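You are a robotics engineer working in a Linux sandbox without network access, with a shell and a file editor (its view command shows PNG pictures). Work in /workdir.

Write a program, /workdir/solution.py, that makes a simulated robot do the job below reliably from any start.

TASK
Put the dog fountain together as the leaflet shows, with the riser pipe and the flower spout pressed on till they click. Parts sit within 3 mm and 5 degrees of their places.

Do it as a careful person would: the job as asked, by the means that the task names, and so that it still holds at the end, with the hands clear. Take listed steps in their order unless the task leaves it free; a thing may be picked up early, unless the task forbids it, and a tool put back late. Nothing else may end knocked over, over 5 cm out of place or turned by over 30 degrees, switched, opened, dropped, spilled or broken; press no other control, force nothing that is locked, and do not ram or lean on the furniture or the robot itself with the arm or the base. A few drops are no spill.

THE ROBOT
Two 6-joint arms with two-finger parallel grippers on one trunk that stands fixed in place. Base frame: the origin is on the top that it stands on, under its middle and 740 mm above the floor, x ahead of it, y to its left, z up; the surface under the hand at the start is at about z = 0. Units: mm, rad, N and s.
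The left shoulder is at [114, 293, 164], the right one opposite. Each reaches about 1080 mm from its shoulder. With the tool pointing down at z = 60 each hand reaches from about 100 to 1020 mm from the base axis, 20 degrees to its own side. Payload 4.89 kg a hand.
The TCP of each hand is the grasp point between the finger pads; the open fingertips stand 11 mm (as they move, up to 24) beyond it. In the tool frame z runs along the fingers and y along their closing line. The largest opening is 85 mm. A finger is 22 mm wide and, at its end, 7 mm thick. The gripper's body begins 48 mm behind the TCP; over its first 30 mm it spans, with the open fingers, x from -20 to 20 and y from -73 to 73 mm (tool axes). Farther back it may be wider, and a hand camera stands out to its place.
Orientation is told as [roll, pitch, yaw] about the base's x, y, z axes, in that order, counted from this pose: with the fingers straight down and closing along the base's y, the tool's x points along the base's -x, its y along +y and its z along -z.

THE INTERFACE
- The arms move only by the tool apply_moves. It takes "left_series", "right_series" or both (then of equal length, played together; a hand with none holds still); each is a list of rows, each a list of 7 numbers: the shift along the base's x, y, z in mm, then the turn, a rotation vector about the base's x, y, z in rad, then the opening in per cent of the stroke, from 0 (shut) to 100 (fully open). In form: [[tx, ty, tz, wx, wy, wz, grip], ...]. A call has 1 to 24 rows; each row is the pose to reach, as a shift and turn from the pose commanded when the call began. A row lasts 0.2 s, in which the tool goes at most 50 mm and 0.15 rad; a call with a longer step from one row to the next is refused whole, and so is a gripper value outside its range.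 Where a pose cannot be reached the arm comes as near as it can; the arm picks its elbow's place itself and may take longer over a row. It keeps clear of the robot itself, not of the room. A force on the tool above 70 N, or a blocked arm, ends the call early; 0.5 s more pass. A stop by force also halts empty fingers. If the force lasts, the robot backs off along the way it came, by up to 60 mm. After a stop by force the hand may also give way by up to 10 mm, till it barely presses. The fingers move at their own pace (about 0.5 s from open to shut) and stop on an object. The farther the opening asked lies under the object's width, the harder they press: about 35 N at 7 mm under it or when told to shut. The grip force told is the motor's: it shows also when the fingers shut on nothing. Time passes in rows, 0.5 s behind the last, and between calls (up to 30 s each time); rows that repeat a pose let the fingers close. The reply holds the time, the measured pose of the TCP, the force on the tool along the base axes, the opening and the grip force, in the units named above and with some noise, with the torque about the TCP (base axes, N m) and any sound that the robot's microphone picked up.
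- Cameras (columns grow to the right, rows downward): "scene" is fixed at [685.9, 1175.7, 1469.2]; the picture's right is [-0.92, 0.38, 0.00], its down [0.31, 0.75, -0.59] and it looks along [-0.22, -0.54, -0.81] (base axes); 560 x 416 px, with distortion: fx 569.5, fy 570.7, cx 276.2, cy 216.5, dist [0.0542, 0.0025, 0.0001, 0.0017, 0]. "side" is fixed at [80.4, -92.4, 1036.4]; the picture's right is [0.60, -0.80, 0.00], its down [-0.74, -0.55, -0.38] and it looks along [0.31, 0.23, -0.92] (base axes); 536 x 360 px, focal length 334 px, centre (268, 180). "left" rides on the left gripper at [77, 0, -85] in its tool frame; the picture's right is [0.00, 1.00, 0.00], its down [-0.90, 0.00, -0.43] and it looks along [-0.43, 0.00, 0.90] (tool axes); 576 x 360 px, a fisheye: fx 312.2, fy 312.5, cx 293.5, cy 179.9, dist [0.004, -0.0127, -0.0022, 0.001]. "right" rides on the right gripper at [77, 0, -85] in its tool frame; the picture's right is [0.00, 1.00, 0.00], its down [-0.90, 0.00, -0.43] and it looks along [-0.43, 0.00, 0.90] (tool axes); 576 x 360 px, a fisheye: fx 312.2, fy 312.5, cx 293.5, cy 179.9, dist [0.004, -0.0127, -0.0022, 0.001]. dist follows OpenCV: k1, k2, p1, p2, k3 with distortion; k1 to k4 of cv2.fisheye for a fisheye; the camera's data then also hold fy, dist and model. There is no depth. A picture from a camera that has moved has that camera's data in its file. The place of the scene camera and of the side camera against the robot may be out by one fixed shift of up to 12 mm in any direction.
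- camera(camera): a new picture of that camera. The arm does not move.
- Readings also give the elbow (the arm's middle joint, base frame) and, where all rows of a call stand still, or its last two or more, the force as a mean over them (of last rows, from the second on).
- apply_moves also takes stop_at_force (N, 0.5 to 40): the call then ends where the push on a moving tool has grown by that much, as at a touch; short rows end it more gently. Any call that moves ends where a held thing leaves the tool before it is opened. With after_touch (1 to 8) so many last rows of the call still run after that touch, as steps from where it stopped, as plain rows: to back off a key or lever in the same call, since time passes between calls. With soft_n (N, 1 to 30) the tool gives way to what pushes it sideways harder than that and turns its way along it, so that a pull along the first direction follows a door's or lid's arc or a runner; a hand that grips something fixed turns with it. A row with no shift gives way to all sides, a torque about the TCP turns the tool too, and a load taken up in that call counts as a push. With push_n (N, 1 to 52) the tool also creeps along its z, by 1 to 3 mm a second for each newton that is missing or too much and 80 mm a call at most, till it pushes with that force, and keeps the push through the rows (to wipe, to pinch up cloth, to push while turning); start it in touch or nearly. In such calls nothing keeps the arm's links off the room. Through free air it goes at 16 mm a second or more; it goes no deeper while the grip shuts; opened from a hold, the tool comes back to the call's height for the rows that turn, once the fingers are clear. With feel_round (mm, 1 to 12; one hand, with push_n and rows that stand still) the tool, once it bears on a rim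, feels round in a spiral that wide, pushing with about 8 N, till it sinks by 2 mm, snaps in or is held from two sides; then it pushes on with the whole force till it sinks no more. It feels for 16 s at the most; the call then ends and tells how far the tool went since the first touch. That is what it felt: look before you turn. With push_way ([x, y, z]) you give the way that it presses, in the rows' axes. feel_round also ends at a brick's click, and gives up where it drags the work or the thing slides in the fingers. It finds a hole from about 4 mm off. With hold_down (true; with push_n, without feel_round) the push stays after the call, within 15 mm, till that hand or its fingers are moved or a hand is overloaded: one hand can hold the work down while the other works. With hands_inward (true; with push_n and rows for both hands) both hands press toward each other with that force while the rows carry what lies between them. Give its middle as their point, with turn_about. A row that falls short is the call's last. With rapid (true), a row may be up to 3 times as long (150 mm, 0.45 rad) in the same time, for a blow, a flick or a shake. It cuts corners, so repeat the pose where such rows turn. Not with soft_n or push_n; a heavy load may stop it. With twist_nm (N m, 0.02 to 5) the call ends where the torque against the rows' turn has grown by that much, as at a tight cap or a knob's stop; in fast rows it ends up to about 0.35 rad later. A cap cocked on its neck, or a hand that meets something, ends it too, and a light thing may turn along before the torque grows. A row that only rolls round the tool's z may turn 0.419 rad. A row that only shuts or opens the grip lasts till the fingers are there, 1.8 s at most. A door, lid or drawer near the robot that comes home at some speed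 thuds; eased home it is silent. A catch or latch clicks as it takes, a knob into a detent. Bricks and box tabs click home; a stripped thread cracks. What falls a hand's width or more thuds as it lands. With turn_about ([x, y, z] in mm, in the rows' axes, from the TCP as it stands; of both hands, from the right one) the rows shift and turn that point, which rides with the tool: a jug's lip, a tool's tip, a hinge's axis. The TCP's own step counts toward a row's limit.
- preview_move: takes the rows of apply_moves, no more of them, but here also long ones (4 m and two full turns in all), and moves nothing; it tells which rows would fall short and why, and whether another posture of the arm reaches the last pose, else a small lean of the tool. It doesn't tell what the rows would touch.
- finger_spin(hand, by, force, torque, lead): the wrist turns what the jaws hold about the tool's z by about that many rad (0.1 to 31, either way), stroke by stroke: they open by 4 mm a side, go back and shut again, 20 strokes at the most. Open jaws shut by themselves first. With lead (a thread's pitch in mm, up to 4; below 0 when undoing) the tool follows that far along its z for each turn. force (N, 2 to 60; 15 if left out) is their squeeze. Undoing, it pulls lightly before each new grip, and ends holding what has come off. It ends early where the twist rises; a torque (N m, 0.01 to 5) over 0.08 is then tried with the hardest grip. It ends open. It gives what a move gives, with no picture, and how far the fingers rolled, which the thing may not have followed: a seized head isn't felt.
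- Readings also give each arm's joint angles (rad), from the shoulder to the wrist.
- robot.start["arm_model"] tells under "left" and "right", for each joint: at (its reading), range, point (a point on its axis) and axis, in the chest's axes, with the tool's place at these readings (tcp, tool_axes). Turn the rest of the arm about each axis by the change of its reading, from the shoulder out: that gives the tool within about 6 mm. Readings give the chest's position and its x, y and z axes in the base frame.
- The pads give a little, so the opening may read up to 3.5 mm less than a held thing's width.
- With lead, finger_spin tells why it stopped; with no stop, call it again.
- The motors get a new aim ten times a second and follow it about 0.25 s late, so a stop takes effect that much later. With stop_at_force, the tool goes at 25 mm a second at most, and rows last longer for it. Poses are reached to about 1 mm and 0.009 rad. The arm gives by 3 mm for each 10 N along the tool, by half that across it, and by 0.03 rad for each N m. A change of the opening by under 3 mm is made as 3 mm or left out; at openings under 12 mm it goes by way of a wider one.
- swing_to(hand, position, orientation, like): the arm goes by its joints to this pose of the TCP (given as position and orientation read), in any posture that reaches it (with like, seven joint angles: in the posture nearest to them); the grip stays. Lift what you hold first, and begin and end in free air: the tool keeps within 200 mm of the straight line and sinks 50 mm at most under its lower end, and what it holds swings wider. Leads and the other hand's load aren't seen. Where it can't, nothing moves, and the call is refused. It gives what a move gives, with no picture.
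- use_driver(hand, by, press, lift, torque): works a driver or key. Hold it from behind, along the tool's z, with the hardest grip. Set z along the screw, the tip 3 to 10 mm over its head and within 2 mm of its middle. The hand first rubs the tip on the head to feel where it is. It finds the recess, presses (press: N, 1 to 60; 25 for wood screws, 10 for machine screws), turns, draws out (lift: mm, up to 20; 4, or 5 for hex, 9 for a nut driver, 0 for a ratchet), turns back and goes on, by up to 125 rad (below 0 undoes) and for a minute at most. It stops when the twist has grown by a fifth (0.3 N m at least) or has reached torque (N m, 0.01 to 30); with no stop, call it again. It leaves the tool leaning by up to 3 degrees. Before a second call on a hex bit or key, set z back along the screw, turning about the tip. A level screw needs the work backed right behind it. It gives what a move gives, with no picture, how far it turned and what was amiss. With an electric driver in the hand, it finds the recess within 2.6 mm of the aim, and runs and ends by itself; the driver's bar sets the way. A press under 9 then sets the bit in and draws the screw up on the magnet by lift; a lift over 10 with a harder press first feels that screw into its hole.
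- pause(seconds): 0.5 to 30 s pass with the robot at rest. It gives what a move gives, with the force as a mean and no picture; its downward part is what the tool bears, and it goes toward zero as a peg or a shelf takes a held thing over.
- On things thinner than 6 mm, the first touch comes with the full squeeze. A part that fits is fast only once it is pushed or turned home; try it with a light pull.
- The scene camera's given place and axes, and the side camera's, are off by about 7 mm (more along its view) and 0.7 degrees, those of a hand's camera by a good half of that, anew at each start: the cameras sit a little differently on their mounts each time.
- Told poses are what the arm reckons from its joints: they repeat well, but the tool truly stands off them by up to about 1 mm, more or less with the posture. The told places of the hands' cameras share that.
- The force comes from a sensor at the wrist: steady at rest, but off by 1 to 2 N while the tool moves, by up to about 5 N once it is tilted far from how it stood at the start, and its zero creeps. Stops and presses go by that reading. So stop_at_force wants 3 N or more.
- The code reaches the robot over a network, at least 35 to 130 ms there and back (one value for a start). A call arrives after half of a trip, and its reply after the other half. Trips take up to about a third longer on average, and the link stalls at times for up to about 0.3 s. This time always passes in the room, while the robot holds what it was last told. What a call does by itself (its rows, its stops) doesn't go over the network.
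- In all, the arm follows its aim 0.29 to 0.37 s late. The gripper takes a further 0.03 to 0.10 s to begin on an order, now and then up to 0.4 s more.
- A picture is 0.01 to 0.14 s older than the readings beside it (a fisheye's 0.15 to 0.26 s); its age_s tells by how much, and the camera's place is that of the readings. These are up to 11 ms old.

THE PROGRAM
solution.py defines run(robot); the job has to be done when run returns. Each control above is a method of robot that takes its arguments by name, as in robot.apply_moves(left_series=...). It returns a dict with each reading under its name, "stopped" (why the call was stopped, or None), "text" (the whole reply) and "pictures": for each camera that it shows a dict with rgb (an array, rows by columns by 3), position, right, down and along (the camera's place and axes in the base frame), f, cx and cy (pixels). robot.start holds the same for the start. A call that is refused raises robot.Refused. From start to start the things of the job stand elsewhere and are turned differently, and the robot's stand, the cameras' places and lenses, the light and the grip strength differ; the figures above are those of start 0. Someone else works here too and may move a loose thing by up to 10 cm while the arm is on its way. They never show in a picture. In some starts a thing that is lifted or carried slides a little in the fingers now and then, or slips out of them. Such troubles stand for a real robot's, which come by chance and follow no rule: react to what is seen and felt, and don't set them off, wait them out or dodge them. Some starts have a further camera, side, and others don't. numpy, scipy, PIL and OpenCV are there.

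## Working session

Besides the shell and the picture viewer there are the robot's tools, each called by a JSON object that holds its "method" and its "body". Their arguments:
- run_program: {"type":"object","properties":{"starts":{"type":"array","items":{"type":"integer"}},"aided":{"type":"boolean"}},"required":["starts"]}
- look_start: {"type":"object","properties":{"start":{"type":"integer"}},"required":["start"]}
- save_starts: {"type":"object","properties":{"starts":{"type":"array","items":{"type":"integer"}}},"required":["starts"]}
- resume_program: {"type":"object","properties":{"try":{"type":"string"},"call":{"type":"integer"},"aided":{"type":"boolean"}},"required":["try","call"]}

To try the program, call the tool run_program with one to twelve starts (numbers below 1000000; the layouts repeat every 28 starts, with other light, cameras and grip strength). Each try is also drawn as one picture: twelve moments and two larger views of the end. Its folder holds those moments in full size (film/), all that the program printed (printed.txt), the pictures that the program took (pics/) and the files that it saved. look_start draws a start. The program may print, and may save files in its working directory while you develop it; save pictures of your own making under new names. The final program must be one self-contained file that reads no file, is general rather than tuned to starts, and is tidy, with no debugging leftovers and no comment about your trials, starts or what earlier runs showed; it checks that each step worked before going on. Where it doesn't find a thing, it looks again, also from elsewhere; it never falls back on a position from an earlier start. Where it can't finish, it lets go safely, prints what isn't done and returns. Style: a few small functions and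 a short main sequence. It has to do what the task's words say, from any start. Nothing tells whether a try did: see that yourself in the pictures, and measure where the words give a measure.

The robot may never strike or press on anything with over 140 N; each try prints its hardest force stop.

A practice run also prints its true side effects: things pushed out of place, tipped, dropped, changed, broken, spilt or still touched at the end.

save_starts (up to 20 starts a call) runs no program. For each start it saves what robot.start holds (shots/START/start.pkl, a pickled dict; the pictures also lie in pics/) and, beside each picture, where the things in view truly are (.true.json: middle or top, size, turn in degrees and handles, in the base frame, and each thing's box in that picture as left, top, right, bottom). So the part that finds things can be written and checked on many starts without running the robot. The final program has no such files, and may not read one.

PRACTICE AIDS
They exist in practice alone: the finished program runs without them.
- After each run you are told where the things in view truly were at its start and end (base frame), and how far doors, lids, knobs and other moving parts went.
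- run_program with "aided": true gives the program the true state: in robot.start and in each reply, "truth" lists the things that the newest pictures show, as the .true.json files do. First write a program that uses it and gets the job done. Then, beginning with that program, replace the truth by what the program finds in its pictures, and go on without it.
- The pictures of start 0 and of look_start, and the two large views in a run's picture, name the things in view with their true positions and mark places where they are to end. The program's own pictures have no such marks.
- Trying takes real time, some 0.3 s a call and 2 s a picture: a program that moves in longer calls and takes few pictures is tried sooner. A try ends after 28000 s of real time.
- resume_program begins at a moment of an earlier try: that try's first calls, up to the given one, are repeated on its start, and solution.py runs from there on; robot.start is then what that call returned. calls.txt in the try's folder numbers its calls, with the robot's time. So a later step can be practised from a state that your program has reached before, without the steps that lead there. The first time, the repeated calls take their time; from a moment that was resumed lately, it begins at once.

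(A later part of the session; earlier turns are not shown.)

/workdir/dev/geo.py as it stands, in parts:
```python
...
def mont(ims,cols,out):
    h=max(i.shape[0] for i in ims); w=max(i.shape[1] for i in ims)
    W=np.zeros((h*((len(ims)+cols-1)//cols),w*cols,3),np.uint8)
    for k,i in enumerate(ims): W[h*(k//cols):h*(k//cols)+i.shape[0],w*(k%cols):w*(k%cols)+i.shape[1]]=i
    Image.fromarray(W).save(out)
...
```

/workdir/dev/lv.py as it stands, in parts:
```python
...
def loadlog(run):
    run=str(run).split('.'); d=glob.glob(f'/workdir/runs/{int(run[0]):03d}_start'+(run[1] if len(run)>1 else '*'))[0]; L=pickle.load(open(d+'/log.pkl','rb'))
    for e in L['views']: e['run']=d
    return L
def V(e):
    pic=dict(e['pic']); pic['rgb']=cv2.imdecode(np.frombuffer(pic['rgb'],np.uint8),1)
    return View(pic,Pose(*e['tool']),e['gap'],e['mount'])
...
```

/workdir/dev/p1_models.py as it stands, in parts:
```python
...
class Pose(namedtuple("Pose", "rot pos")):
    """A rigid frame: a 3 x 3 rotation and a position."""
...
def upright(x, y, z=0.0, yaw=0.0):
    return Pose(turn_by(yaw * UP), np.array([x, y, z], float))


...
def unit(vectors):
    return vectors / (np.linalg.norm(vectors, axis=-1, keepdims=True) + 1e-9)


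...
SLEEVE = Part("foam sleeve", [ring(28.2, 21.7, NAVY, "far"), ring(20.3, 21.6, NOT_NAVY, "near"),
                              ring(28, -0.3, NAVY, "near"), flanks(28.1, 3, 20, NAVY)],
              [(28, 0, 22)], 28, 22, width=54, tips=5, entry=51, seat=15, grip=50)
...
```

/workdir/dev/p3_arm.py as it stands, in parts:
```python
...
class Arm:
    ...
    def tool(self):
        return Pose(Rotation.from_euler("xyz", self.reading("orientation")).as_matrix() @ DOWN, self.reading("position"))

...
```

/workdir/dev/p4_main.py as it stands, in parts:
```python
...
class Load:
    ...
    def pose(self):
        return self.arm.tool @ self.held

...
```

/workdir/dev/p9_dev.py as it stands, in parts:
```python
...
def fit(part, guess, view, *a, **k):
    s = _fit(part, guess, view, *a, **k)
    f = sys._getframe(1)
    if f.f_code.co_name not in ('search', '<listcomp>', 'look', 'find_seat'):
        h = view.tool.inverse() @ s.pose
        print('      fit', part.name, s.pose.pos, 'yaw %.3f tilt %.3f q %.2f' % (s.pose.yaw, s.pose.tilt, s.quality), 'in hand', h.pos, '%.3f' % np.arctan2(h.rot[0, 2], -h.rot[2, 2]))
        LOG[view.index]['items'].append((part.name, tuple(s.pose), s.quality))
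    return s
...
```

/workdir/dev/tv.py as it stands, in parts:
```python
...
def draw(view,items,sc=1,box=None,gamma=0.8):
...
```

```bash
cd /workdir/dev && cat p3_arm.py && cat p4_main.py
```

```text
# ---------------------------------------------------------------- moving

DOWN = np.diag([-1.0, 1.0, -1.0])
OPEN = 85.0
FREE_RADIUS = 275.0  # from an arm's base: outside it the upright hand is clear of the arm
CRUISE = 165.0       # height of an empty hand on its way
TOUCH = 6.0          # the force that ends a careful move


def hand_rot(yaw, lean=0.0):
    """Fingers down; a lean about their closing line raises the camera, then a turn about the vertical."""
    return Rotation.from_euler("yz", [lean, yaw]).as_matrix() @ DOWN


def hand_pose(stance):
    return Pose(hand_rot(*stance[3:]), np.array(stance[:3], float))


def raised(stance, by):
    return np.add(stance, [0, 0, by, 0, 0])


class Arm:
    """One arm with its camera. A stance is (x, y, z, yaw, lean) of its TCP."""

    def __init__(self, robot, side):
        self.robot, self.side, self.reply = robot, side, robot.start
        self.base = np.array(robot.start["arm_model"][side]["point"][0][:2])
        self.aim = self.stance  # the stance last commanded
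        self.opening = OPEN
        self.mount = np.zeros(6)
        self.heard_snap = False

    def reading(self, name):
        return np.array(self.reply[f"{self.side}_{name}"], float)

    @property
    def tool(self):
        return Pose(Rotation.from_euler("xyz", self.reading("orientation")).as_matrix() @ DOWN, self.reading("position"))

    @property
    def stance(self):
        tool = self.tool
        return np.array([*tool.pos, tool.yaw, np.arctan2(tool.rot[2, 0], -tool.rot[2, 2])])

    @property
    def gap(self):
        return float(self.reading("finger_gap"))

    def series(self, stances):
        back = hand_rot(*self.aim[3:]).T
        rows = [[*(stance[:3] - self.aim[:3]), *Rotation.from_matrix(hand_rot(*stance[3:]) @ back).as_rotvec(),
                 100 * self.opening / OPEN] for stance in np.array(stances, float)]
        return {f"{self.side}_series": np.array(rows).tolist()}

    def play(self, stances, **options):
        """One call with a row for each stance. Tells whether it ran to its end."""
        self.reply = self.robot.apply_moves(**self.series(stances), **options)
        self.heard_snap |= "snap" in self.reply["text"]
        if not self.reply["stopped"] and "out of reach" not in self.reply["text"] and "push_n" not in options:
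            self.aim = np.array(stances[-1], float)
            self.aim[:3] += 0.25 * (self.tool.pos - self.aim[:3])
            return True
        on_line = np.linspace(self.aim, stances[-1], 1000)
        nearest = on_line[np.linalg.norm(on_line[:, :3] - self.tool.pos, axis=1).argmin()]
        self.aim = nearest if "stop_at_force" in options and np.abs(nearest - self.stance).max() < 2 else self.stance
        return False

    def set_fingers(self, opening):
        self.opening = float(np.clip(opening, 0, OPEN))
        self.play([self.aim] * 3)

    def follow(self, path, speed=42.0, **options):
        """Goes along a list of stances with a soft start and stop. Tells whether it went all the way."""
        path = np.array([self.aim, *path], float)
        steps = np.diff(path, axis=0)
        cost = np.maximum(np.linalg.norm(steps[:, :3], axis=1) / speed, np.linalg.norm(steps[:, 3:], axis=1) / 0.135)
        marks = np.r_[0, np.cumsum(cost + 1e-6)]
        if marks[-1] < 0.02:
            return True
        pace = np.ones(int(np.ceil(marks[-1])) + 1)
        pace[[0, -1]] = 0.5
        due = np.cumsum(pace) / pace.sum() * marks[-1]
        stances = np.array([np.interp(due, marks, column) for column in path.T]).T
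        batches = np.array_split(np.r_[stances, stances[-1:]], np.ceil((len(stances) + 1) / 24))
        return all(self.play(batch, **options) for batch in batches)

    def creep(self, goal, force=TOUCH):
        """Goes slowly straight to a stance. Tells whether it got there without a touch."""
        return self.follow([goal], speed=4.0, stop_at_force=force)

    def route(self, goal, height):
        """Up to a height, across at a safe distance from the arm's base, and down to the goal."""
        ends = np.array([self.aim, goal], float)
        if apart(*ends) < 25 and abs(ends[1, 3] - ends[0, 3]) < 0.3:
            return [ends[1]]
        ends[:, 2] = np.maximum(ends[:, 2], height)
        across = np.linspace(*ends, 9)
        offsets = across[:, :2] - self.base
        across[:, :2] = self.base + unit(offsets) * np.maximum(np.linalg.norm(offsets, axis=1), FREE_RADIUS)[:, None]
        return [*across, ends[1], np.array(goal, float)]

    def travel(self, goal, height=CRUISE):
        return self.follow(self.route(goal, height))

    def reaches(self, goal, height=CRUISE):
        """Whether the arm gets to a stance, with a little to spare toward its base."""
        spare = np.add(goal, [*8 * unit(self.base - goal[:2]), 0, 0, 0])
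        path = [*self.route(goal, height), spare]
        return "fall short" not in self.robot.preview_move(**self.series(path))["text"]

    def look(self):
        picture = self.robot.camera(camera=self.side)["pictures"][self.side]
        return View(picture, self.tool, self.gap, self.mount)

    def lookouts(self):
        """Stances high over the table with the camera looking straight down; the first is out of the way."""
        return [(x, y * np.sign(self.base[1]), 320, 0, 0.45) for x, y in ((370, 460), (370, 170), (270, 60), (430, 320))]


# ---------------------------------------------------------------- finding

SURE = 0.72                              # the quality of a sighting that can be trusted
WORKSPACE = ((350, 140), (280, 560))     # middle and half extent of the table top within reach
CALIBRATION = [(0, 0, 175, 0, 0), (0, 30, 175, -1.3, 0), (50, -70, 190, 0, 0.4), (20, 0, 105, 0, 0),
               (0, 70, 175, 0, 0), (0, -30, 175, 1.3, 0)]


class Stuck(Exception):
    """A step that cannot be finished."""


class Bench:
    """The two arms and what is known of the table."""

    def __init__(self, robot):
        self.arms = [Arm(robot, side) for side in ("left", "right")]
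        self.fountain = None  # where the basin stands
        self.loose = []       # (part, pose) of the parts last seen on the table
        self.done = []        # the parts that are in place

    def use(self, arm):
        """Gets the other arm out of this one's way."""
        for other in self.arms:
            if other is not arm:
                other.travel(other.lookouts()[0])
        return arm

    def arm_for(self, pose):
        return self.use(min(self.arms, key=lambda arm: apart(arm.base, pose.pos)))

    def sightings(self, part, view, centre, reach):
        """Where a view shows the part standing on the table."""
        taken = [(self.fountain.pos, BASIN.radius), *((arm.base, 120) for arm in self.arms),
                 *((pose.pos, known.radius) for known, pose in self.loose if known.radius > 50)]
        found = [s.pose for s in search(part, view, centre, reach) if s.quality > SURE]
        return [pose for pose in found if all(apart(pose.pos, middle) > radius for middle, radius in taken)]

    def survey(self, view, parts):
        for part in parts:
            for pose in self.sightings(part, view, *WORKSPACE):
                if all(apart(pose.pos, known.pos) > 30 for _, known in self.loose):
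                    self.loose.append((part, pose))

    def last_seen(self, part):
        """Takes the part off the list of loose things, looking over the table for it if need be."""
        tour = [(arm, stance) for stances in zip(*(arm.lookouts() for arm in self.arms))
                for arm, stance in zip(self.arms, stances)]
        for arm, stance in tour:
            if any(known is part for known, _ in self.loose):
                break
            self.use(arm).travel(stance)
            self.survey(arm.look(), [part])
        for index, (known, _) in enumerate(self.loose):
            if known is part:
                return self.loose.pop(index)[1]
        raise Stuck(f"the {part.name} was not found")


def calibrate(bench, arm):
    """Finds the basin and, from views all round it, how the arm's camera sits. Returns views of the table."""
    bench.use(arm)
    overviews = []
    for stance in arm.lookouts():
        arm.travel(stance)
        overviews.append(arm.look())
        if len(overviews) < 2:
            continue
        for guess in search(BASIN, overviews[-1], *WORKSPACE)[:1]:
            views = [overviews[-1]]
            for offset in CALIBRATION:
                arm.travel(np.add(offset, [*guess.pose.pos[:2], 0, 0, 0]), 0)
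                views.append(arm.look())
            mount, basin = fit_mount(views, guess.pose)
            if min(quality(BASIN, basin, view) for view in views) > SURE:
                arm.mount, bench.fountain = mount, basin
                for view in overviews:
                    view.mount = mount
                return overviews
    raise Stuck("the basin was not found")


# ---------------------------------------------------------------- picking up

HOVER = 65.0   # over the grasp, where the camera looks right at the part
CARRY = 125.0  # height of a carried part's foot: over the basin and the riser in it


class Dropped(Exception):
    """The part has left the fingers."""


class Load:
    """A part between an arm's fingers."""

    def __init__(self, arm, part, pose):
        self.arm, self.part, self.origin = arm, part, pose
        self.held = self.as_gripped = arm.tool.inverse() @ pose

    @property
    def pose(self):
        return self.arm.tool @ self.held

    def stance_at(self, place, yaw):
        """The stance with this yaw that holds the part upright with its foot at a place."""
        lean = np.arctan2(self.held.rot[0, 2], -self.held.rot[2, 2])
        return np.array([*(place - hand_rot(yaw, lean) @ self.held.pos), yaw, lean])

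    def stance_for(self, target, handy):
        """The stance, with its yaw near a handy one, that brings the part to a target pose."""
        turn = target.yaw - (hand_pose(self.stance_at(target.pos, handy)) @ self.held).yaw
        return self.stance_at(target.pos, handy + wrap(turn, self.part.period or 1e-6))

    def check_grip(self):
        if "left the tool" in str(self.arm.reply["stopped"]) or abs(self.arm.gap - self.part.width) > 3.5:
            raise Dropped

    def carry(self, path):
        arrived = self.arm.follow(path)
        self.check_grip()
        if not arrived:
            raise Stuck(f"the way of the {self.part.name} is blocked")

    def look(self):
        """Takes a picture and finds in it how far the part has slid in the fingers."""
        view = self.arm.look()
        gripped, now = view.tool @ self.as_gripped, self.pose
        fits = [fit(self.part, Pose(gripped.rot, gripped.pos - slide * UP), view, IN_FINGERS,
                    turn_by(view.tool.yaw * UP), (3, 2)) for slide in range(-4, 17, 2)]
        best = max(fits, key=lambda seen: seen.quality - 0.008 * abs(seen.pose.pos[2] - now.pos[2]))
        print("      in hand", best.pose.pos - gripped.pos, round(best.quality, 2), np.array([f.quality for f in fits]))
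        if best.quality > 0.5:
            self.held = view.tool.inverse() @ best.pose
        elif self.part.grip and best.quality < 0.3:
            raise Dropped
        view.screens = [(self.pose, [(0.8 * self.part.radius, 0, self.part.height / 2), *self.part.solids])]
        return view

    def let_go(self):
        self.arm.set_fingers(self.part.width + 7)
        self.arm.follow([raised(self.arm.aim, HOVER)])
        self.arm.set_fingers(OPEN)


def grasp_stance(part, pose, yaw, lean):
    """Where the pads meet the part's middle, with their lowest corner at the part's height for the tips."""
    along = hand_rot(yaw, lean)[:, 2]
    contact = pose([0, 0, part.tips + 11 * np.sin(abs(lean)) + 6 * np.cos(lean)])
    return np.array([*(contact - (finger_reach(part.width) - 6) * along), yaw, lean])


def open_for(part):
    return min(OPEN, part.width + (7 if part is PLATE else 14))


def clearance(stance, opening, things):
    """The least level distance between the fingers and the things that reach up to them."""
    shares = np.mgrid[0:1:3j, 0:1:3j, 0:1:3j].reshape(3, -1).T
    points = hand_pose(stance)(np.concatenate([low + shares * (high - low) for low, high in finger_boxes(opening, 0)]))
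    gaps = [apart(point, pose.pos) - part.radius
            for part, pose in things for point in points[points[:, 2] < pose.pos[2] + part.height + 3]]
    return min(gaps, default=np.inf)


def choose_grasp(bench, arm, part, pose):
    """The yaw and the least lean with which the arm reaches the part, clear of its neighbours, or None."""
    offset = pose.pos[:2] - arm.base
    handy = np.arctan2(offset[1], offset[0]) if np.hypot(*offset) < FREE_RADIUS else 0.0
    leeway = [-0.7, -0.35, 0, 0.35, 0.7] if part is PLATE else [0]  # the fingers pass between the pockets
    yaws = np.add.outer(pose.yaw + (part.period or 0.3) * np.arange(-6, 7), leeway).ravel()
    things = [*bench.loose, (BASIN, bench.fountain)]

    def cost(yaw):
        room = clearance(grasp_stance(part, pose, yaw, 0), open_for(part), things)
        return abs(yaw - handy) + max(0, 12 - room) / 4
    yaws = sorted(yaws[np.abs(yaws) < 2], key=cost)[:3]
    grasps = ((yaw, lean) for lean in (0, 0.12, 0.24, 0.36, 0.48, 0.58) for yaw in yaws)
    return next((grasp for grasp in grasps if arm.reaches(grasp_stance(part, pose, *grasp))), None)


def pick_up(bench, part):
    """Goes to the part, looks at it afresh and grips it. Returns the load, or None if it has to be tried again."""
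    guess = bench.last_seen(part)
    arm = bench.arm_for(guess)
    choice = choose_grasp(bench, arm, part, guess)
    if choice is None:
        return None
    yaw, lean = choice
    arm.opening = OPEN
    arm.travel(raised(grasp_stance(part, guess, yaw, lean), HOVER))
    view = arm.look()
    found = bench.sightings(part, view, guess.pos, 15) or bench.sightings(part, view, guess.pos, 120)
    if not found:
        return None
    pose = found[0]
    turn = wrap(pose.yaw - guess.yaw, part.period or 1e-6)
    if apart(pose.pos, guess.pos) < 12 and abs(turn) < 0.25:
        grasp = grasp_stance(part, pose, yaw + turn, lean)
        arm.opening = open_for(part)
        arm.follow([raised(grasp, 45)])
        if arm.creep(grasp):
            there = fit(part, pose, arm.look())
            if there.quality > 0.4 and apart(there.pose.pos, pose.pos) < 2.5:
                arm.set_fingers(part.grip)
                if abs(arm.gap - part.width) < 3.5:
                    return Load(arm, part, pose)
                arm.set_fingers(open_for(part))
        arm.follow([raised(grasp, HOVER)])
    bench.loose.insert(0, (part, pose))
    return None


# ---------------------------------------------------------------- putting in

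def sight_fountain(bench, load, yaw):
    """Carries the part to the fountain and finds the middle of that afresh. Returns the view."""
    mark = DISH if load.part is FLOWER else RIM
    aside = 135 if load.part.radius > 50 else 0
    for further, higher in ((0, 0), (0, 0), (30, 30), (60, 80), (0, 0)):
        place = bench.fountain.pos + [0, (aside + further) * np.sign(load.arm.base[1]), CARRY + higher]
        over = load.stance_at(place, yaw)
        load.carry(load.arm.route(over, over[2]))
        view = load.look()
        for reach in (10, 120):
            seen = search(mark, view, bench.fountain.pos, reach, mark.seat)[0]
            if seen.quality > 0.6:
                moved = apart(seen.pose.pos, bench.fountain.pos) > 15
                bench.fountain = upright(*seen.pose.pos[:2])
                if not moved:
                    return view
                break
    raise Stuck("the fountain was not found")


def find_seat(bench, load):
    """Where the part is to go, and a handy yaw for the hand there."""
    if load.part is not FILTER:
        sight_fountain(bench, load, 0.0)
        return upright(*bench.fountain.pos[:2], load.part.seat, np.pi / 2), 0.0
    handy = np.pi / 2 if bench.done[-1] is PLATE else -np.pi / 2
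    for _ in range(3):
        view = sight_fountain(bench, load, handy)
        fits = [fit(POCKET, upright(*bench.fountain.pos[:2], PLATE.seat, handy + turn), view, IN_BASIN, windows=(2.5, 2, 2))
                for turn in np.arange(-0.3, 0.31, 0.04)]
        plate = max(fits, key=lambda seen: seen.quality - 0.03 * apart(seen.pose.pos, bench.fountain.pos))
        print("      pocket", plate.pose.pos, round(plate.pose.yaw, 3), round(plate.quality, 2))
        if plate.quality > SURE:
            return plate.pose @ upright(-POCKET_OFFSET, 0, FILTER.seat - PLATE.seat), handy
    raise Stuck("the filter's pocket was not found")


def lower_in(load, seat, handy):
    """Lowers the part onto its seat and presses it home. Tells whether it is there."""
    arm, part = load.arm, load.part
    home = load.stance_for(seat, handy)
    arm.heard_snap = False
    arm.creep(raised(home, -3.5))
    load.check_grip()
    print("   stopped over the seat by", round(arm.stance[2] - home[2], 2), "off", (arm.stance - home)[:2])
    if arm.stance[2] - home[2] > 3.5 and not arm.heard_snap:
        load.look()
        if load.pose.pos[2] - part.seat > 3.5:
            arm.play([arm.aim] * 2, push_n=9, feel_round=3, push_way=[0, 0, -1])
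            load.check_grip()
            print("   felt round to", load.pose.pos - seat.pos)
        if load.pose.pos[2] - part.seat > 3.5 and not arm.heard_snap:
            return False
    for force in (15, 25, 35):
        if part.snaps and not arm.heard_snap:
            arm.creep(raised(arm.aim, -12), force)
    return arm.heard_snap or not part.snaps


def put_in(bench, load):
    """Lifts the part, carries it to its seat and sets it in. Returns the seat."""
    part = load.part
    load.carry([raised(load.arm.aim, 88)])
    for _ in range(5):
        seat, handy = find_seat(bench, load)
        ready = raised(load.stance_for(seat, handy), part.entry - part.seat + 12)
        load.carry([np.r_[ready[:2], load.arm.aim[2], ready[3:]], ready])
        load.look()
        load.carry([raised(load.stance_for(seat, handy), part.entry - part.seat + 6)])
        if lower_in(load, seat, handy):
            return seat
        load.carry([raised(load.arm.aim, CARRY - load.pose.pos[2])])
    raise Stuck(f"the {part.name} does not go in")


def put_back(load):
    """Sets the part down where it came from."""
    down = load.stance_for(load.origin, 0.0)
    load.arm.travel(raised(down, 20), down[2] + CARRY)
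    load.arm.creep(raised(down, -3))
    load.let_go()


def install(bench, part):
    for _ in range(8):
        load = pick_up(bench, part)
        if load is None:
            continue
        try:
            seat = put_in(bench, load)
        except Dropped:
            load.arm.set_fingers(OPEN)
            bench.loose.insert(0, (part, upright(*load.pose.pos[:2], 0, load.pose.yaw)))
            load.arm.follow([raised(load.arm.aim, 40)])
            load.arm.look()
            continue
        except Stuck:
            put_back(load)
            raise
        load.let_go()
        check = fit(part, seat, load.arm.look(), np.array([2, 2, 2, 0, 0, 0.05]))
        print("   check", check.pose.pos - seat.pos, round(check.quality, 2))
        bench.done.append(part)
        return
    raise Stuck(f"the {part.name} could not be picked up")


def run(robot):
    bench = Bench(robot)
    try:
        for arm in bench.arms:
            arm.travel(arm.lookouts()[0], 340)
        views = [view for arm in reversed(bench.arms) for view in calibrate(bench, arm)]
        for part in sorted(set(STEPS), key=lambda part: -part.radius):
            for view in views[1::2] + views[::2]:
                if sum(known is part for known, _ in bench.loose) < STEPS.count(part):
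                    bench.survey(view, [part])
        for part in STEPS:
            install(bench, part)
    except Stuck as trouble:
        print(f"Stopped, since {trouble}. Not done:", ", ".join(part.name for part in STEPS[len(bench.done):]))
    bench.use(None)
```

```bash
cd /workdir/dev && cat p9_dev.py x_harness.py x1.py; cat lv.py z.py t7.py slides.py t5.py
```

```text
# ================= development hooks
import pickle, sys, time
np.set_printoptions(suppress=True, precision=2, linewidth=220)
LOG = []; TRUTH = [[]]; CALLS = [0]; MOVES = []; CUR = ['']; KNOWN = {}
def _flush():
    pickle.dump(dict(views=LOG, moves=MOVES), open('log.pkl', 'wb'))
def _tr(name):
    return [(t['centre'], t['yaw'], t['tilt'], t['foot_top_z']) for t in TRUTH[0] if name in t['name']]
_look = Arm.look
def look(self):
    v = _look(self)
    f = sys._getframe(1)
    if f.f_code.co_name == 'look': f = sys._getframe(3)
    pic = dict(v.lens); pic['rgb'] = cv2.imencode('.png', np.asarray(pic['rgb']))[1].tobytes()
    LOG.append(dict(tag=f.f_code.co_name, part=CUR[0], line=f.f_lineno, side=self.side, pic=pic, tool=tuple(v.tool), gap=self.gap, mount=self.mount.copy(), truth=TRUTH[0], call=CALLS[0], items=[]))
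    v.index = len(LOG) - 1
    print(f' [{CALLS[0]}] look {v.index} {f.f_code.co_name} {self.side} t={self.reply["clock"]} at', self.stance, 'gap', self.gap, _tr(CUR[0]) if CUR[0] else '')
    for t in TRUTH[0]:
        if 'filter' in t['name'] and 'carbon' in t['name'] or 'pot' in t['name']: continue
        old = KNOWN.get(t['name'])
        if old is not None and np.linalg.norm(np.subtract(old, t['centre'])) > 2.5 and not (CUR[0] and CUR[0] in t['name']): print('   !! MOVED', t['name'], old, t['centre'], t['tilt'])
        KNOWN[t['name']] = t['centre']
    return v
Arm.look = look
_fit = fit
def fit(part, guess, view, *a, **k):
    s = _fit(part, guess, view, *a, **k)
    f = sys._getframe(1)
    if f.f_code.co_name not in ('search', '<listcomp>', 'look', 'find_seat'):
        h = view.tool.inverse() @ s.pose
        print('      fit', part.name, s.pose.pos, 'yaw %.3f tilt %.3f q %.2f' % (s.pose.yaw, s.pose.tilt, s.quality), 'in hand', h.pos, '%.3f' % np.arctan2(h.rot[0, 2], -h.rot[2, 2]))
        LOG[view.index]['items'].append((part.name, tuple(s.pose), s.quality))
    return s
_search = search
def search(part, view, centre, reach, *a, **k):
    t = time.time(); r = _search(part, view, centre, reach, *a, **k)
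    print('      search', view.index, part.name, [(s.pose.pos[:2].round(1).tolist(), round(float(s.pose.yaw), 3), round(float(s.quality), 2)) for s in r[:3] if s.quality > 0.4 or s is r[0]], '%.1fs' % (time.time() - t))
    if r: LOG[view.index]['items'].append((part.name, tuple(r[0].pose), r[0].quality))
    return r
search.__name__ = 'search'
_fit_mount = fit_mount
def fit_mount(views, basin):
    m, b = _fit_mount(views, basin)
    print('   mount', m * [1, 1, 1, 1e3, 1e3, 1e3], b.pos, [round(float(quality(BASIN, b, v)), 2) for v in views], _tr('basin'))
    for v in views: LOG[v.index]['mount'] = m
    return m, b
_play = Arm.play
def play(self, stances, **o):
    old = self.aim.copy(); ok = _play(self, stances, **o)
    MOVES.append(dict(side=self.side, frm=old, aim=self.aim.copy(), stance=self.stance, opt=o, ok=ok, part=CUR[0], force=self.reading('ft_force'), gap=self.gap, call=CALLS[0]))
    extra = [l for l in self.reply['text'].split('\n') if not l.startswith(('left_', 'right_', 'chest', 'clock')) and 'joints allow' not in l]
    extra = [l.replace('the force on the tool changed by as much as was asked', 'touch').replace("; the commanded pose now lies on the row's line, as far along as the tool got", '') for l in extra]
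    if extra: print(f' [{CALLS[0]}] move t={self.reply["clock"]}', o, 'at', self.stance, 'gap', self.gap, 'F', self.reading('ft_force'), extra)
    return ok
Arm.play = play
_llook = Load.look
def llook(self):
    try:
        return _llook(self)
    finally:
        LOG[-1]['items'].append((self.part.name, tuple(self.pose), 1.0))
Load.look = llook
_install = install
def install(bench, part):
    CUR[0] = part.name; print('=====', part.name)
    return _install(bench, part)
_run = run
def run(robot):
    for name in ('camera', 'apply_moves', 'preview_move', 'pause', 'swing_to'):
        def wrapped(_f=getattr(robot, name), _n=name, **k):
            CALLS[0] += 1
            r = _f(**k)
            if _n == 'camera': TRUTH[0] = r.get('truth', [])
            return r
        setattr(robot, name, wrapped)
    try:
        _run(robot)
    finally:
        _flush()


def resumed(robot, mounts, fountain):
    for name in ('camera', 'apply_moves', 'preview_move', 'pause', 'swing_to'):
        def wrapped(_f=getattr(robot, name), _n=name, **k):
            CALLS[0] += 1
            r = _f(**k)
            if _n == 'camera': TRUTH[0] = r.get('truth', [])
            return r
        setattr(robot, name, wrapped)
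    if 'arm_model' not in robot.start:
        robot.start['arm_model'] = {'left': {'point': [[60, 420, 0]]}, 'right': {'point': [[60, -420, 0]]}}
    bench = Bench(robot)
    for arm, m in zip(bench.arms, mounts): arm.mount = np.array(m) * [1, 1, 1, 1e-3, 1e-3, 1e-3]
    bench.fountain = upright(*fountain)
    return bench


def run(robot):
    bench = resumed(robot, [[0.5, 0.47, -6.27, 1.25, -0.49, 0.28], [-0.63, 4.69, 8.29, -2.34, -2.39, -9.62]], (284.46, 142.12))
    arm = bench.arms[0]; CUR[0] = 'foam sleeve'
    c = np.array([362., 561.]); out = []
    try:
        arm.travel([*c, 90, 0, 0])
        for k, o in enumerate((52, 52, 52, 49, 49, 49, 46, 46, 46, 43, 43, 43, 36, 36, 36)):
            yaw = (k * 0.37) % 0.52
            arm.opening = 68; arm.follow([[*c, 90, yaw, 0]])
            p0 = search(SLEEVE, arm.look(), c, 15)[0].pose; y0 = _tr('sleeve')[0][1]
            g = np.array([*p0.pos[:2], 25, yaw, 0]); arm.follow([raised(g, 10)]); arm.follow([g], speed=8)
            arm.opening = o; n = 0
            while not arm.play([g] * 3) and n < 5: n += 1
            f = arm.reading('grasp_force'); gap = arm.gap
            a = arm.follow([raised(g, 88)]); b = arm.follow([g + [60, 0, 125, 0, 0], raised(g, 40)]); arm.look(); t = _tr('sleeve')[0]
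            slide = arm.stance[2] - 25 - (t[0][2] - 11)
            arm.follow([raised(g, 1 + max(0, min(slide, 10)))], speed=10); arm.set_fingers(57); arm.set_fingers(68); arm.follow([raised(g, 65)])
            p1 = search(SLEEVE, arm.look(), c, 15)[0].pose; c = p1.pos[:2]
            out.append(f'open {o} cuts {n} gap {gap} F {f} ok {a} {b} slide {slide:.1f} tilt {t[2]} dyaw {t[1] - y0} shift {turn_by(yaw * UP).T @ (p1.pos - p0.pos)}')
    finally:
        print('\n'.join(out))
        _flush()
"""load logs; usage: lv.py run idx..."""
from tv import *
import sys,glob
PARTS={p.name:p for p in (POCKET,BASIN,PUMP,SLEEVE,RISER,PLATE,FILTER,DISH,FLOWER)}
def loadlog(run):
    run=str(run).split('.'); d=glob.glob(f'/workdir/runs/{int(run[0]):03d}_start'+(run[1] if len(run)>1 else '*'))[0]; L=pickle.load(open(d+'/log.pkl','rb'))
    for e in L['views']: e['run']=d
    return L
def V(e):
    pic=dict(e['pic']); pic['rgb']=cv2.imdecode(np.frombuffer(pic['rgb'],np.uint8),1)
    return View(pic,Pose(*e['tool']),e['gap'],e['mount'])
def label(im,t):
    cv2.putText(im,t,(4,16),0,.5,(255,255,0),1,cv2.LINE_AA); return im
if __name__=='__main__':
    L=loadlog(sys.argv[1])['views']; ims=[]
    for i in sys.argv[2:]:
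        e=L[int(i)]; ims.append(label(draw(V(e),[(PARTS[n],Pose(*p)) for n,p,q in e['items'] if q>0.4][-8:]),f"{i} {e['tag']} {e['part']}"))
    geo.mont(ims,min(3,len(ims)),'/tmp/a.png')
from lv import *
# z.py run:idx:half ...
ims=[]
for a in sys.argv[1:]:
    r,i,h=a.split(':'); e=loadlog(r)['views'][int(i)]; v=V(e); n,p,q=e['items'][-1]; p=Pose(*p); h=int(h)
    ims.append(label(draw(v,[(PARTS[n],p)],220/h,(p([0,0,PARTS[n].height/2]),h),0.55),f'{r}:{i} {q:.2f}'))
geo.mont(ims,4,'/tmp/a.png')
from lv import *
ims=[]
for a in sys.argv[1:]:
    r,i,h=a.split(':'); e=loadlog(r)['views'][int(i)]; v=V(e); h=int(h)
    t=[t for t in e['truth'] if 'sleeve' in t['name']][0]
    ims.append(label(draw(v,[],220/h,(np.array(t['centre']),h),0.55),f'{r}:{i}'))
geo.mont(ims,4,'/tmp/a.png')
from lv import *
NAMES={'pump':'cordless pump'}
import os
for d in sorted(sum([glob.glob(f'/workdir/runs/{int(a):03d}_*') for a in sys.argv[1:]],[])):
    if not os.path.exists(d+'/log.pkl'): continue
    L=pickle.load(open(d+'/log.pkl','rb'))['views']; base=None; out=''
    for k,e in enumerate(L):
        if not e['part']: continue
        P=PARTS[e['part']]; tool=Pose(*e['tool']); ts=[t for t in e['truth'] if t['name']==NAMES.get(P.name,P.name)]
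        if not ts: continue
        t=min(ts,key=lambda t:np.linalg.norm(np.subtract(t['centre'],tool.pos))); ax=turn_by(tool.yaw*UP); h=ax.T@(t['centre']-tool.pos)
        if e['tag']=='pick_up': base=h; t0=t; y0=t['yaw']-np.degrees(tool.yaw); continue
        if abs(e['gap']-P.width)>6.5: base=None; continue
        if base is not None and (np.linalg.norm(h-base)>2.6 or t['tilt']>1):
            print(d[-11:],k,P.name,e['tag'],'shift',(h-base).round(1),'lean %.2f'%np.arctan2(tool.rot[2,0],-tool.rot[2,2]),'tilt',t['tilt'],'dyaw',round(wrap(t['yaw']-np.degrees(tool.yaw)-y0,360),1),'gap',e['gap']); base=h
from lv import *
ims=[]
for r in sys.argv[1:]:
    L=loadlog(r)['views']
    for k,e in enumerate(L):
        if e['tag']!='sight_fountain' or e['part'] not in('carbon filter','flower spout'): continue
        v=V(e); tr={t['name']:t for t in e['truth']}; P=PARTS[e['part']]
        b=tr['fountain basin']['centre']
        pp=Pose(turn_by(v.tool.yaw*UP),v.tool.pos-[0,0,26.4 if P is FILTER else 36])
        v.screens=[(pp,[(P.radius*(0.6 if P is FILTER else 1),0,P.height/2),*P.solids])]
        if P is FILTER:
            s=search(PLATE,v,b,10,45)[0]
            handy=v.tool.yaw
            g=upright(*s.pose.pos,handy+wrap(s.pose.yaw-handy,np.pi))@upright(-52,0)
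            p=fit(POCKET,g,v,windows=(2.5,2,2))
            print(r,k,'plate',s.pose.pos,'%.3f q%.2f'%(s.pose.yaw,s.quality),'guess',g.pos,'pocket',p.pose.pos,'%.3f q%.2f'%(p.pose.yaw,p.quality),tr.get('filter plate',{}).get('centre'),tr.get('filter plate',{}).get('yaw'))
            ims.append(draw(v,[(PLATE,s.pose)]))
        else:
            s=search(DISH,v,b,10,70)[0]; print(r,k,'dish',s.pose.pos,s.quality); ims.append(draw(v,[(DISH,s.pose)]))
geo.mont([ims[0],ims[-5],ims[-4],ims[-1]],2,'/tmp/a.png')
```

```bash
cd /workdir/dev && ls ../runs | tail -20; cat tv.py; tail -16 ../runs/017*/printed.txt; python - <<'E'
from lv import *
L=loadlog('17')['views']
for k,e in enumerate(L): print(k,e['tag'],e['gap'],Pose(*e['tool']).pos.round(1))
E
```

```text
009_start5
010_start1
010_start10
010_start11
010_start12
010_start2
010_start3
010_start4
010_start5
010_start6
010_start7
010_start8
010_start9
011_start4
012_start4
013_start10
014_start12
015_start4
016_start4
017_start4
exec(open('/workdir/dev/p1_models.py').read()); exec(open('/workdir/dev/p2_vision.py').read())
import geo,time,pickle
from PIL import Image
np.set_printoptions(suppress=True,precision=3,linewidth=200)
CAMT=Pose(np.array([[0,1,0],[-0.9023,0,-0.4311],[-0.4311,0,0.9023]]).T,np.array([77.,0,-85]))
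def mk(p,mount,gap=85):
    R,P=geo.camRP(p); return View(p,Pose(R,P)@CAMT.inverse(),gap,np.array(mount,float))
def draw(view,items,sc=1,box=None,gamma=0.8):
    im=np.asarray(view.lens['rgb']); im=(255*(im/255.)**gamma).astype(np.uint8)
    im=cv2.resize(im,None,fx=sc,fy=sc,interpolation=cv2.INTER_CUBIC)
    for part,pose in items:
        m=match(part,pose,view,2)
        if not len(m.points): continue
        u=view.project(pose(m.points)); good=m.found&(abs(((u-m.pixels)*m.normals).sum(1))<1.1)
        for q,g in zip(u,good): cv2.circle(im,tuple(((q+.5)*sc*8-4).astype(int).tolist()),int(8*max(.6,sc*.4)),(0,255,0) if g else (255,0,0),-1,shift=3)
    if box is not None:
        c=(view.project(box[0])*sc).astype(int); h=int(box[1]*sc); im=np.pad(im,((h,h),(h,h),(0,0)))[max(c[1],0):max(c[1],0)+2*h,max(c[0],0):max(c[0],0)+2*h]
    return np.ascontiguousarray(im[::-1,::-1])
if __name__=='__main__':
    V=geo.views('../runs/004_start0'); M={}
    for side in ('left','right'):
        vs=[mk(v,np.zeros(6)) for v in V if v['side']==side and v['tag']=='basin']
        t=time.time(); s=search(BASIN,vs[4],(300,150),100); print([(q.pose.pos,round(q.quality,2)) for q in s[:3]],time.time()-t)
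        M[side],b=fit_mount(vs,s[0].pose); print(M[side],b.pos,[round(quality(BASIN,b,v),2) for v in vs],time.time()-t)
    P=dict(sleeve=(SLEEVE,(403,575)),pump=(PUMP,(284,578)),plate=(PLATE,(295,385)),dish=(DISH,(298,-91)),filter=(FILTER,(452,-31)),riser=(RISER,(375,-235)),flower=(FLOWER,(477,-250)),basin=(BASIN,(298,142)))
    ims=[];last=None
    for v in V:
        part,c=P[v['tag']]; w=mk(v,M[v['side']]); t=time.time()
        s=search(part,w,np.array(c)+7,30)
        print(v['tag'],v['side'],s[0].pose.pos[:2]-c,'%.1f'%np.degrees(s[0].pose.yaw),[round(float(q.quality),2) for q in s[:3]],'%.1fs'%(time.time()-t))
        if v['tag']!=last: ims.append(draw(w,[(part,s[0].pose)]))
        last=v['tag']
    geo.mont(ims,3,'/tmp/a.png')
      search 44 foam sleeve [([367.3, 543.4], -0.0, 0.99)] 0.0s
open 52 cuts 1 gap 53.0 F 1.4 ok True True slide 2.4 tilt 0 dyaw 3.0 shift [-0.41 -1.04  0.  ]
open 52 cuts 0 gap 52.4 F 1.5 ok True True slide 0.0 tilt 0 dyaw -1.0 shift [ 0.09 -1.26  0.  ]
open 52 cuts 1 gap 52.7 F 1.6 ok True True slide 0.1 tilt 0 dyaw 0.0 shift [-0.14 -1.33  0.  ]
open 49 cuts 0 gap 48.3 F 2.3 ok True True slide 0.3 tilt 0 dyaw 2.0 shift [-0.69 -1.34  0.  ]
open 49 cuts 0 gap 47.6 F 1.7 ok True True slide 0.5 tilt 0 dyaw -3.0 shift [-0.4  -1.46  0.  ]
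open 49 cuts 0 gap 48.3 F 2.3 ok True True slide -0.2 tilt 0 dyaw -1.0 shift [-0.36 -1.17  0.  ]
open 46 cuts 1 gap 45.6 F 3.2 ok True True slide 0.3 tilt 0 dyaw 2.0 shift [-0.34 -1.    0.  ]
open 46 cuts 0 gap 45.9 F 2.4 ok True True slide 0.4 tilt 0 dyaw 0.0 shift [-0.56 -1.33  0.  ]
open 46 cuts 0 gap 46.2 F 2.9 ok True True slide 0.1 tilt 0 dyaw -1.0 shift [ 0.47 -1.58  0.  ]
open 43 cuts 0 gap 43.5 F 4.8 ok True True slide 0.1 tilt 0 dyaw 0.0 shift [ 0.38 -1.11  0.  ]
open 43 cuts 0 gap 44.5 F 4.3 ok True True slide 0.5 tilt 0 dyaw 3.0 shift [ 0.57 -1.18  0.  ]
open 43 cuts 0 gap 43.9 F 4.1 ok True True slide 1.0 tilt 0 dyaw -3.0 shift [ 0.57 -0.7   0.  ]
open 36 cuts 0 gap 38.4 F 9.8 ok True True slide -0.4 tilt 0 dyaw -2.0 shift [-0.37 -1.5   0.  ]
open 36 cuts 0 gap 38.4 F 11.2 ok True True slide 0.7 tilt 0 dyaw 0.0 shift [-0.06 -1.35  0.  ]
open 36 cuts 0 gap 37.7 F 10.1 ok True True slide 0.0 tilt 0 dyaw 4.0 shift [-0.38 -1.45  0.  ]
0 run 85.3 [362.  560.8  89.6]
1 run 53.0 [362.1 560.   65.4]
2 run 68.0 [362.3 560.1  90.4]
3 run 68.0 [362.1 559.   90.3]
4 run 52.4 [362.1 559.7  65. ]
5 run 68.3 [362.3 558.9  90. ]
6 run 68.3 [363.3 557.7  89.8]
7 run 52.7 [362.7 557.5  65.1]
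8 run 68.3 [362.9 558.1  90.3]
9 run 68.3 [363.3 556.7  90. ]
10 run 48.3 [363.3 556.7  64.3]
11 run 68.3 [363.2 556.9  90. ]
12 run 68.3 [362.8 555.8  89.8]
13 run 47.6 [363.  555.5  65.5]
14 run 68.3 [362.6 554.9  89.4]
15 run 68.3 [362.4 554.2  90.4]
16 run 48.3 [363.1 554.3  64.8]
17 run 68.3 [363.2 553.9  89.9]
18 run 68.3 [362.9 553.6  89.8]
19 run 45.6 [363.  553.   65.3]
20 run 68.3 [362.9 553.2  89.7]
21 run 68.3 [362.4 552.1  90.4]
22 run 45.6 [363.  552.5  65.4]
23 run 68.7 [363.  552.2  89.5]
24 run 68.7 [362.8 551.4  89.4]
25 run 46.2 [363.4 550.8  65.1]
26 run 68.3 [362.8 551.2  89.8]
27 run 68.3 [365.  550.4  89.6]
28 run 43.5 [364.5 549.9  65.1]
29 run 68.0 [364.4 550.1  89.8]
30 run 68.0 [365.2 549.4  90. ]
31 run 44.5 [365.  549.1  65.5]
32 run 68.0 [364.9 548.9  90.1]
33 run 68.0 [365.9 547.8  89.9]
34 run 43.9 [365.6 548.1  65. ]
35 run 68.0 [365.2 548.3  89.9]
36 run 68.0 [366.  547.7  90. ]
37 run 38.4 [366.9 547.3  65.6]
38 run 68.0 [365.6 547.7  89.4]
39 run 68.0 [366.4 546.3  90.2]
40 run 38.1 [366.7 545.8  64.7]
41 run 68.3 [366.6 546.   89.6]
42 run 68.3 [367.2 545.   89.4]
43 run 37.7 [366.9 544.7  65. ]
44 run 68.3 [366.7 544.4  90.1]
```

```bash
cd /workdir/dev && python t7.py 17:37:130 17:40:130 17:43:130 17:36:130
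```

```text
(no output)
```

View /tmp/a.png

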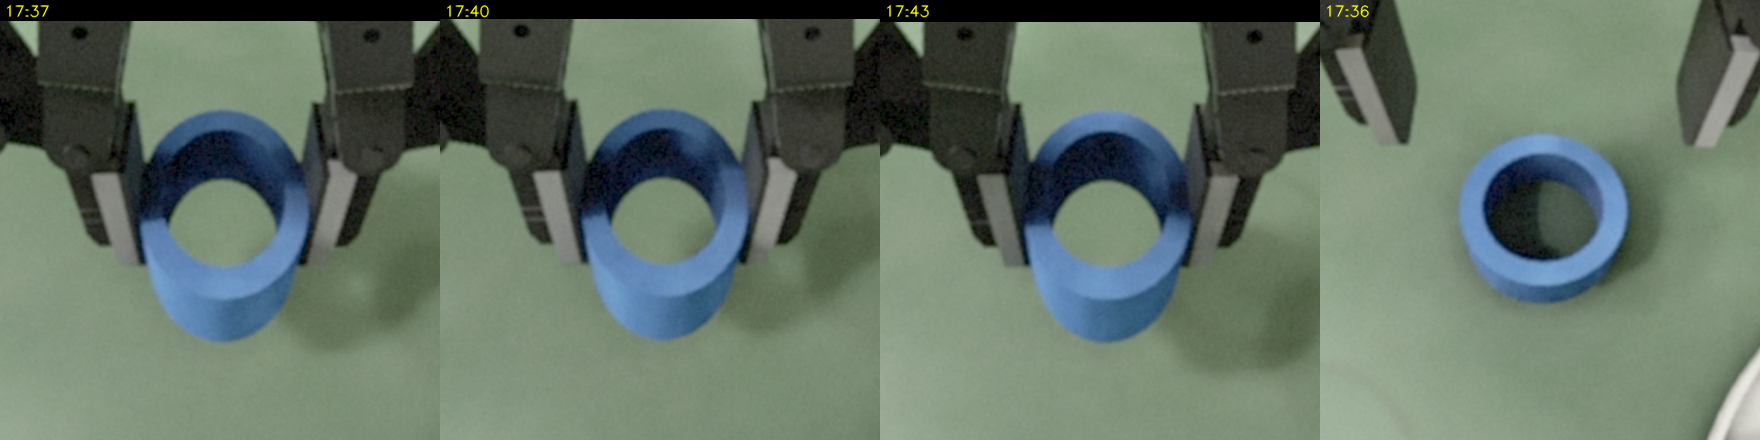

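```bash
cd /workdir/dev && cat > t8.py <<'E'
from lv import *
from dataclasses import replace
def scaled(edge, scale):
    def seen_from(eye):
        points, outward, along, colour = edge(eye / scale)
        return points * scale, unit(outward / scale), unit(along * scale), colour
    return seen_from
L=loadlog('17')['views']
for i in (37,40,43):
    e=L[i]; v=V(e); t=[t for t in e['truth'] if 'sleeve' in t['name']][0]
    g=upright(*t['centre'][:2],t['centre'][2]-11,v.tool.yaw)
    for sx in (0.96,1,1.04,1.08):
        out=[]
        for sy in (0.66,0.69,0.72,0.75):
            P=replace(SLEEVE,edges=[scaled(x,np.array([sx,sy,1])) for x in SLEEVE.edges],solids=[])
            s=fit(P,g,v,np.array([2,2,2,0,0,0]))
            out.append(f'{s.quality:.2f} {(s.pose.pos-g.pos).round(1)}')
        print(i,sx,out)
P=replace(SLEEVE,edges=[scaled(x,np.array([1,.69,1])) for x in SLEEVE.edges],solids=[])
s=fit(P,g,v,np.array([2,2,2,0,0,0]))
geo.mont([draw(v,[(P,s.pose)],4,(s.pose([0,0,11]),130),0.55)],1,'/tmp/a.png')
E
python t8.py
```

```text
37 0.96 ['0.92 [-2.4 -1.6  3. ]', '0.89 [-1.3 -1.3  1.5]', '0.73 [-0.4 -1.4  0.5]', '0.58 [-0.4 -1.   0.3]']
37 1 ['0.78 [-0.5 -1.1  0.7]', '0.91 [ 0.3 -0.9 -0.4]', '0.91 [ 1.2 -0.8 -1.4]', '0.70 [ 1.3 -0.7 -1.6]']
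37 1.04 ['0.65 [ 1.3 -0.7 -1.2]', '0.87 [ 2.1 -0.4 -2.6]', '0.96 [ 2.9 -0.2 -3.7]', '0.90 [ 3.5 -0.1 -4.4]']
37 1.08 ['0.43 [ 1.9 -0.5 -1.4]', '0.61 [ 3.2 -0.  -3.7]', '0.97 [ 4.5  0.3 -5.6]', '0.96 [ 5.5  0.5 -7. ]']
40 0.96 ['0.93 [-2.1 -1.4  3.2]', '0.80 [-1.  -1.4  1.6]', '0.65 [-0.3 -1.6  0.7]', '0.49 [-0.2 -0.8  0.5]']
40 1 ['0.88 [-0.2 -1.2  0.9]', '0.92 [ 0.6 -1.1 -0.2]', '0.84 [ 1.4 -1.2 -1.1]', '0.61 [ 1.2 -0.6 -1. ]']
40 1.04 ['0.78 [ 1.5 -0.9 -1. ]', '0.95 [ 2.5 -0.8 -2.5]', '0.91 [ 3.3 -0.8 -3.5]', '0.66 [ 3.2 -0.2 -3.3]']
40 1.08 ['0.45 [ 2.1 -0.9 -1.5]', '0.83 [ 4.  -0.7 -4.2]', '0.96 [ 5.1 -0.5 -5.7]', '0.35 [ 1.7  0.8 -2.1]']
43 0.96 ['0.94 [-1.6 -3.   2.9]', '0.88 [-0.6 -2.6  1.4]', '0.73 [ 0.3 -2.4  0.1]', '0.56 [ 0.  -1.8  0.3]']
43 1 ['0.79 [ 0.1 -2.1  0.5]', '0.94 [ 0.8 -1.7 -0.5]', '0.95 [ 1.6 -1.5 -1.6]', '0.69 [ 1.7 -1.1 -1.7]']
43 1.04 ['0.61 [ 1.6 -1.2 -1.4]', '0.88 [ 2.5 -0.8 -2.8]', '0.96 [ 3.2 -0.4 -3.8]', '0.89 [ 3.7 -0.1 -4.5]']
43 1.08 ['0.38 [ 2.1 -0.9 -1.5]', '0.61 [ 3.4 -0.2 -3.7]', '1.00 [ 4.6  0.4 -5.7]', '0.33 [ 1.3  0.3 -2.5]']
```

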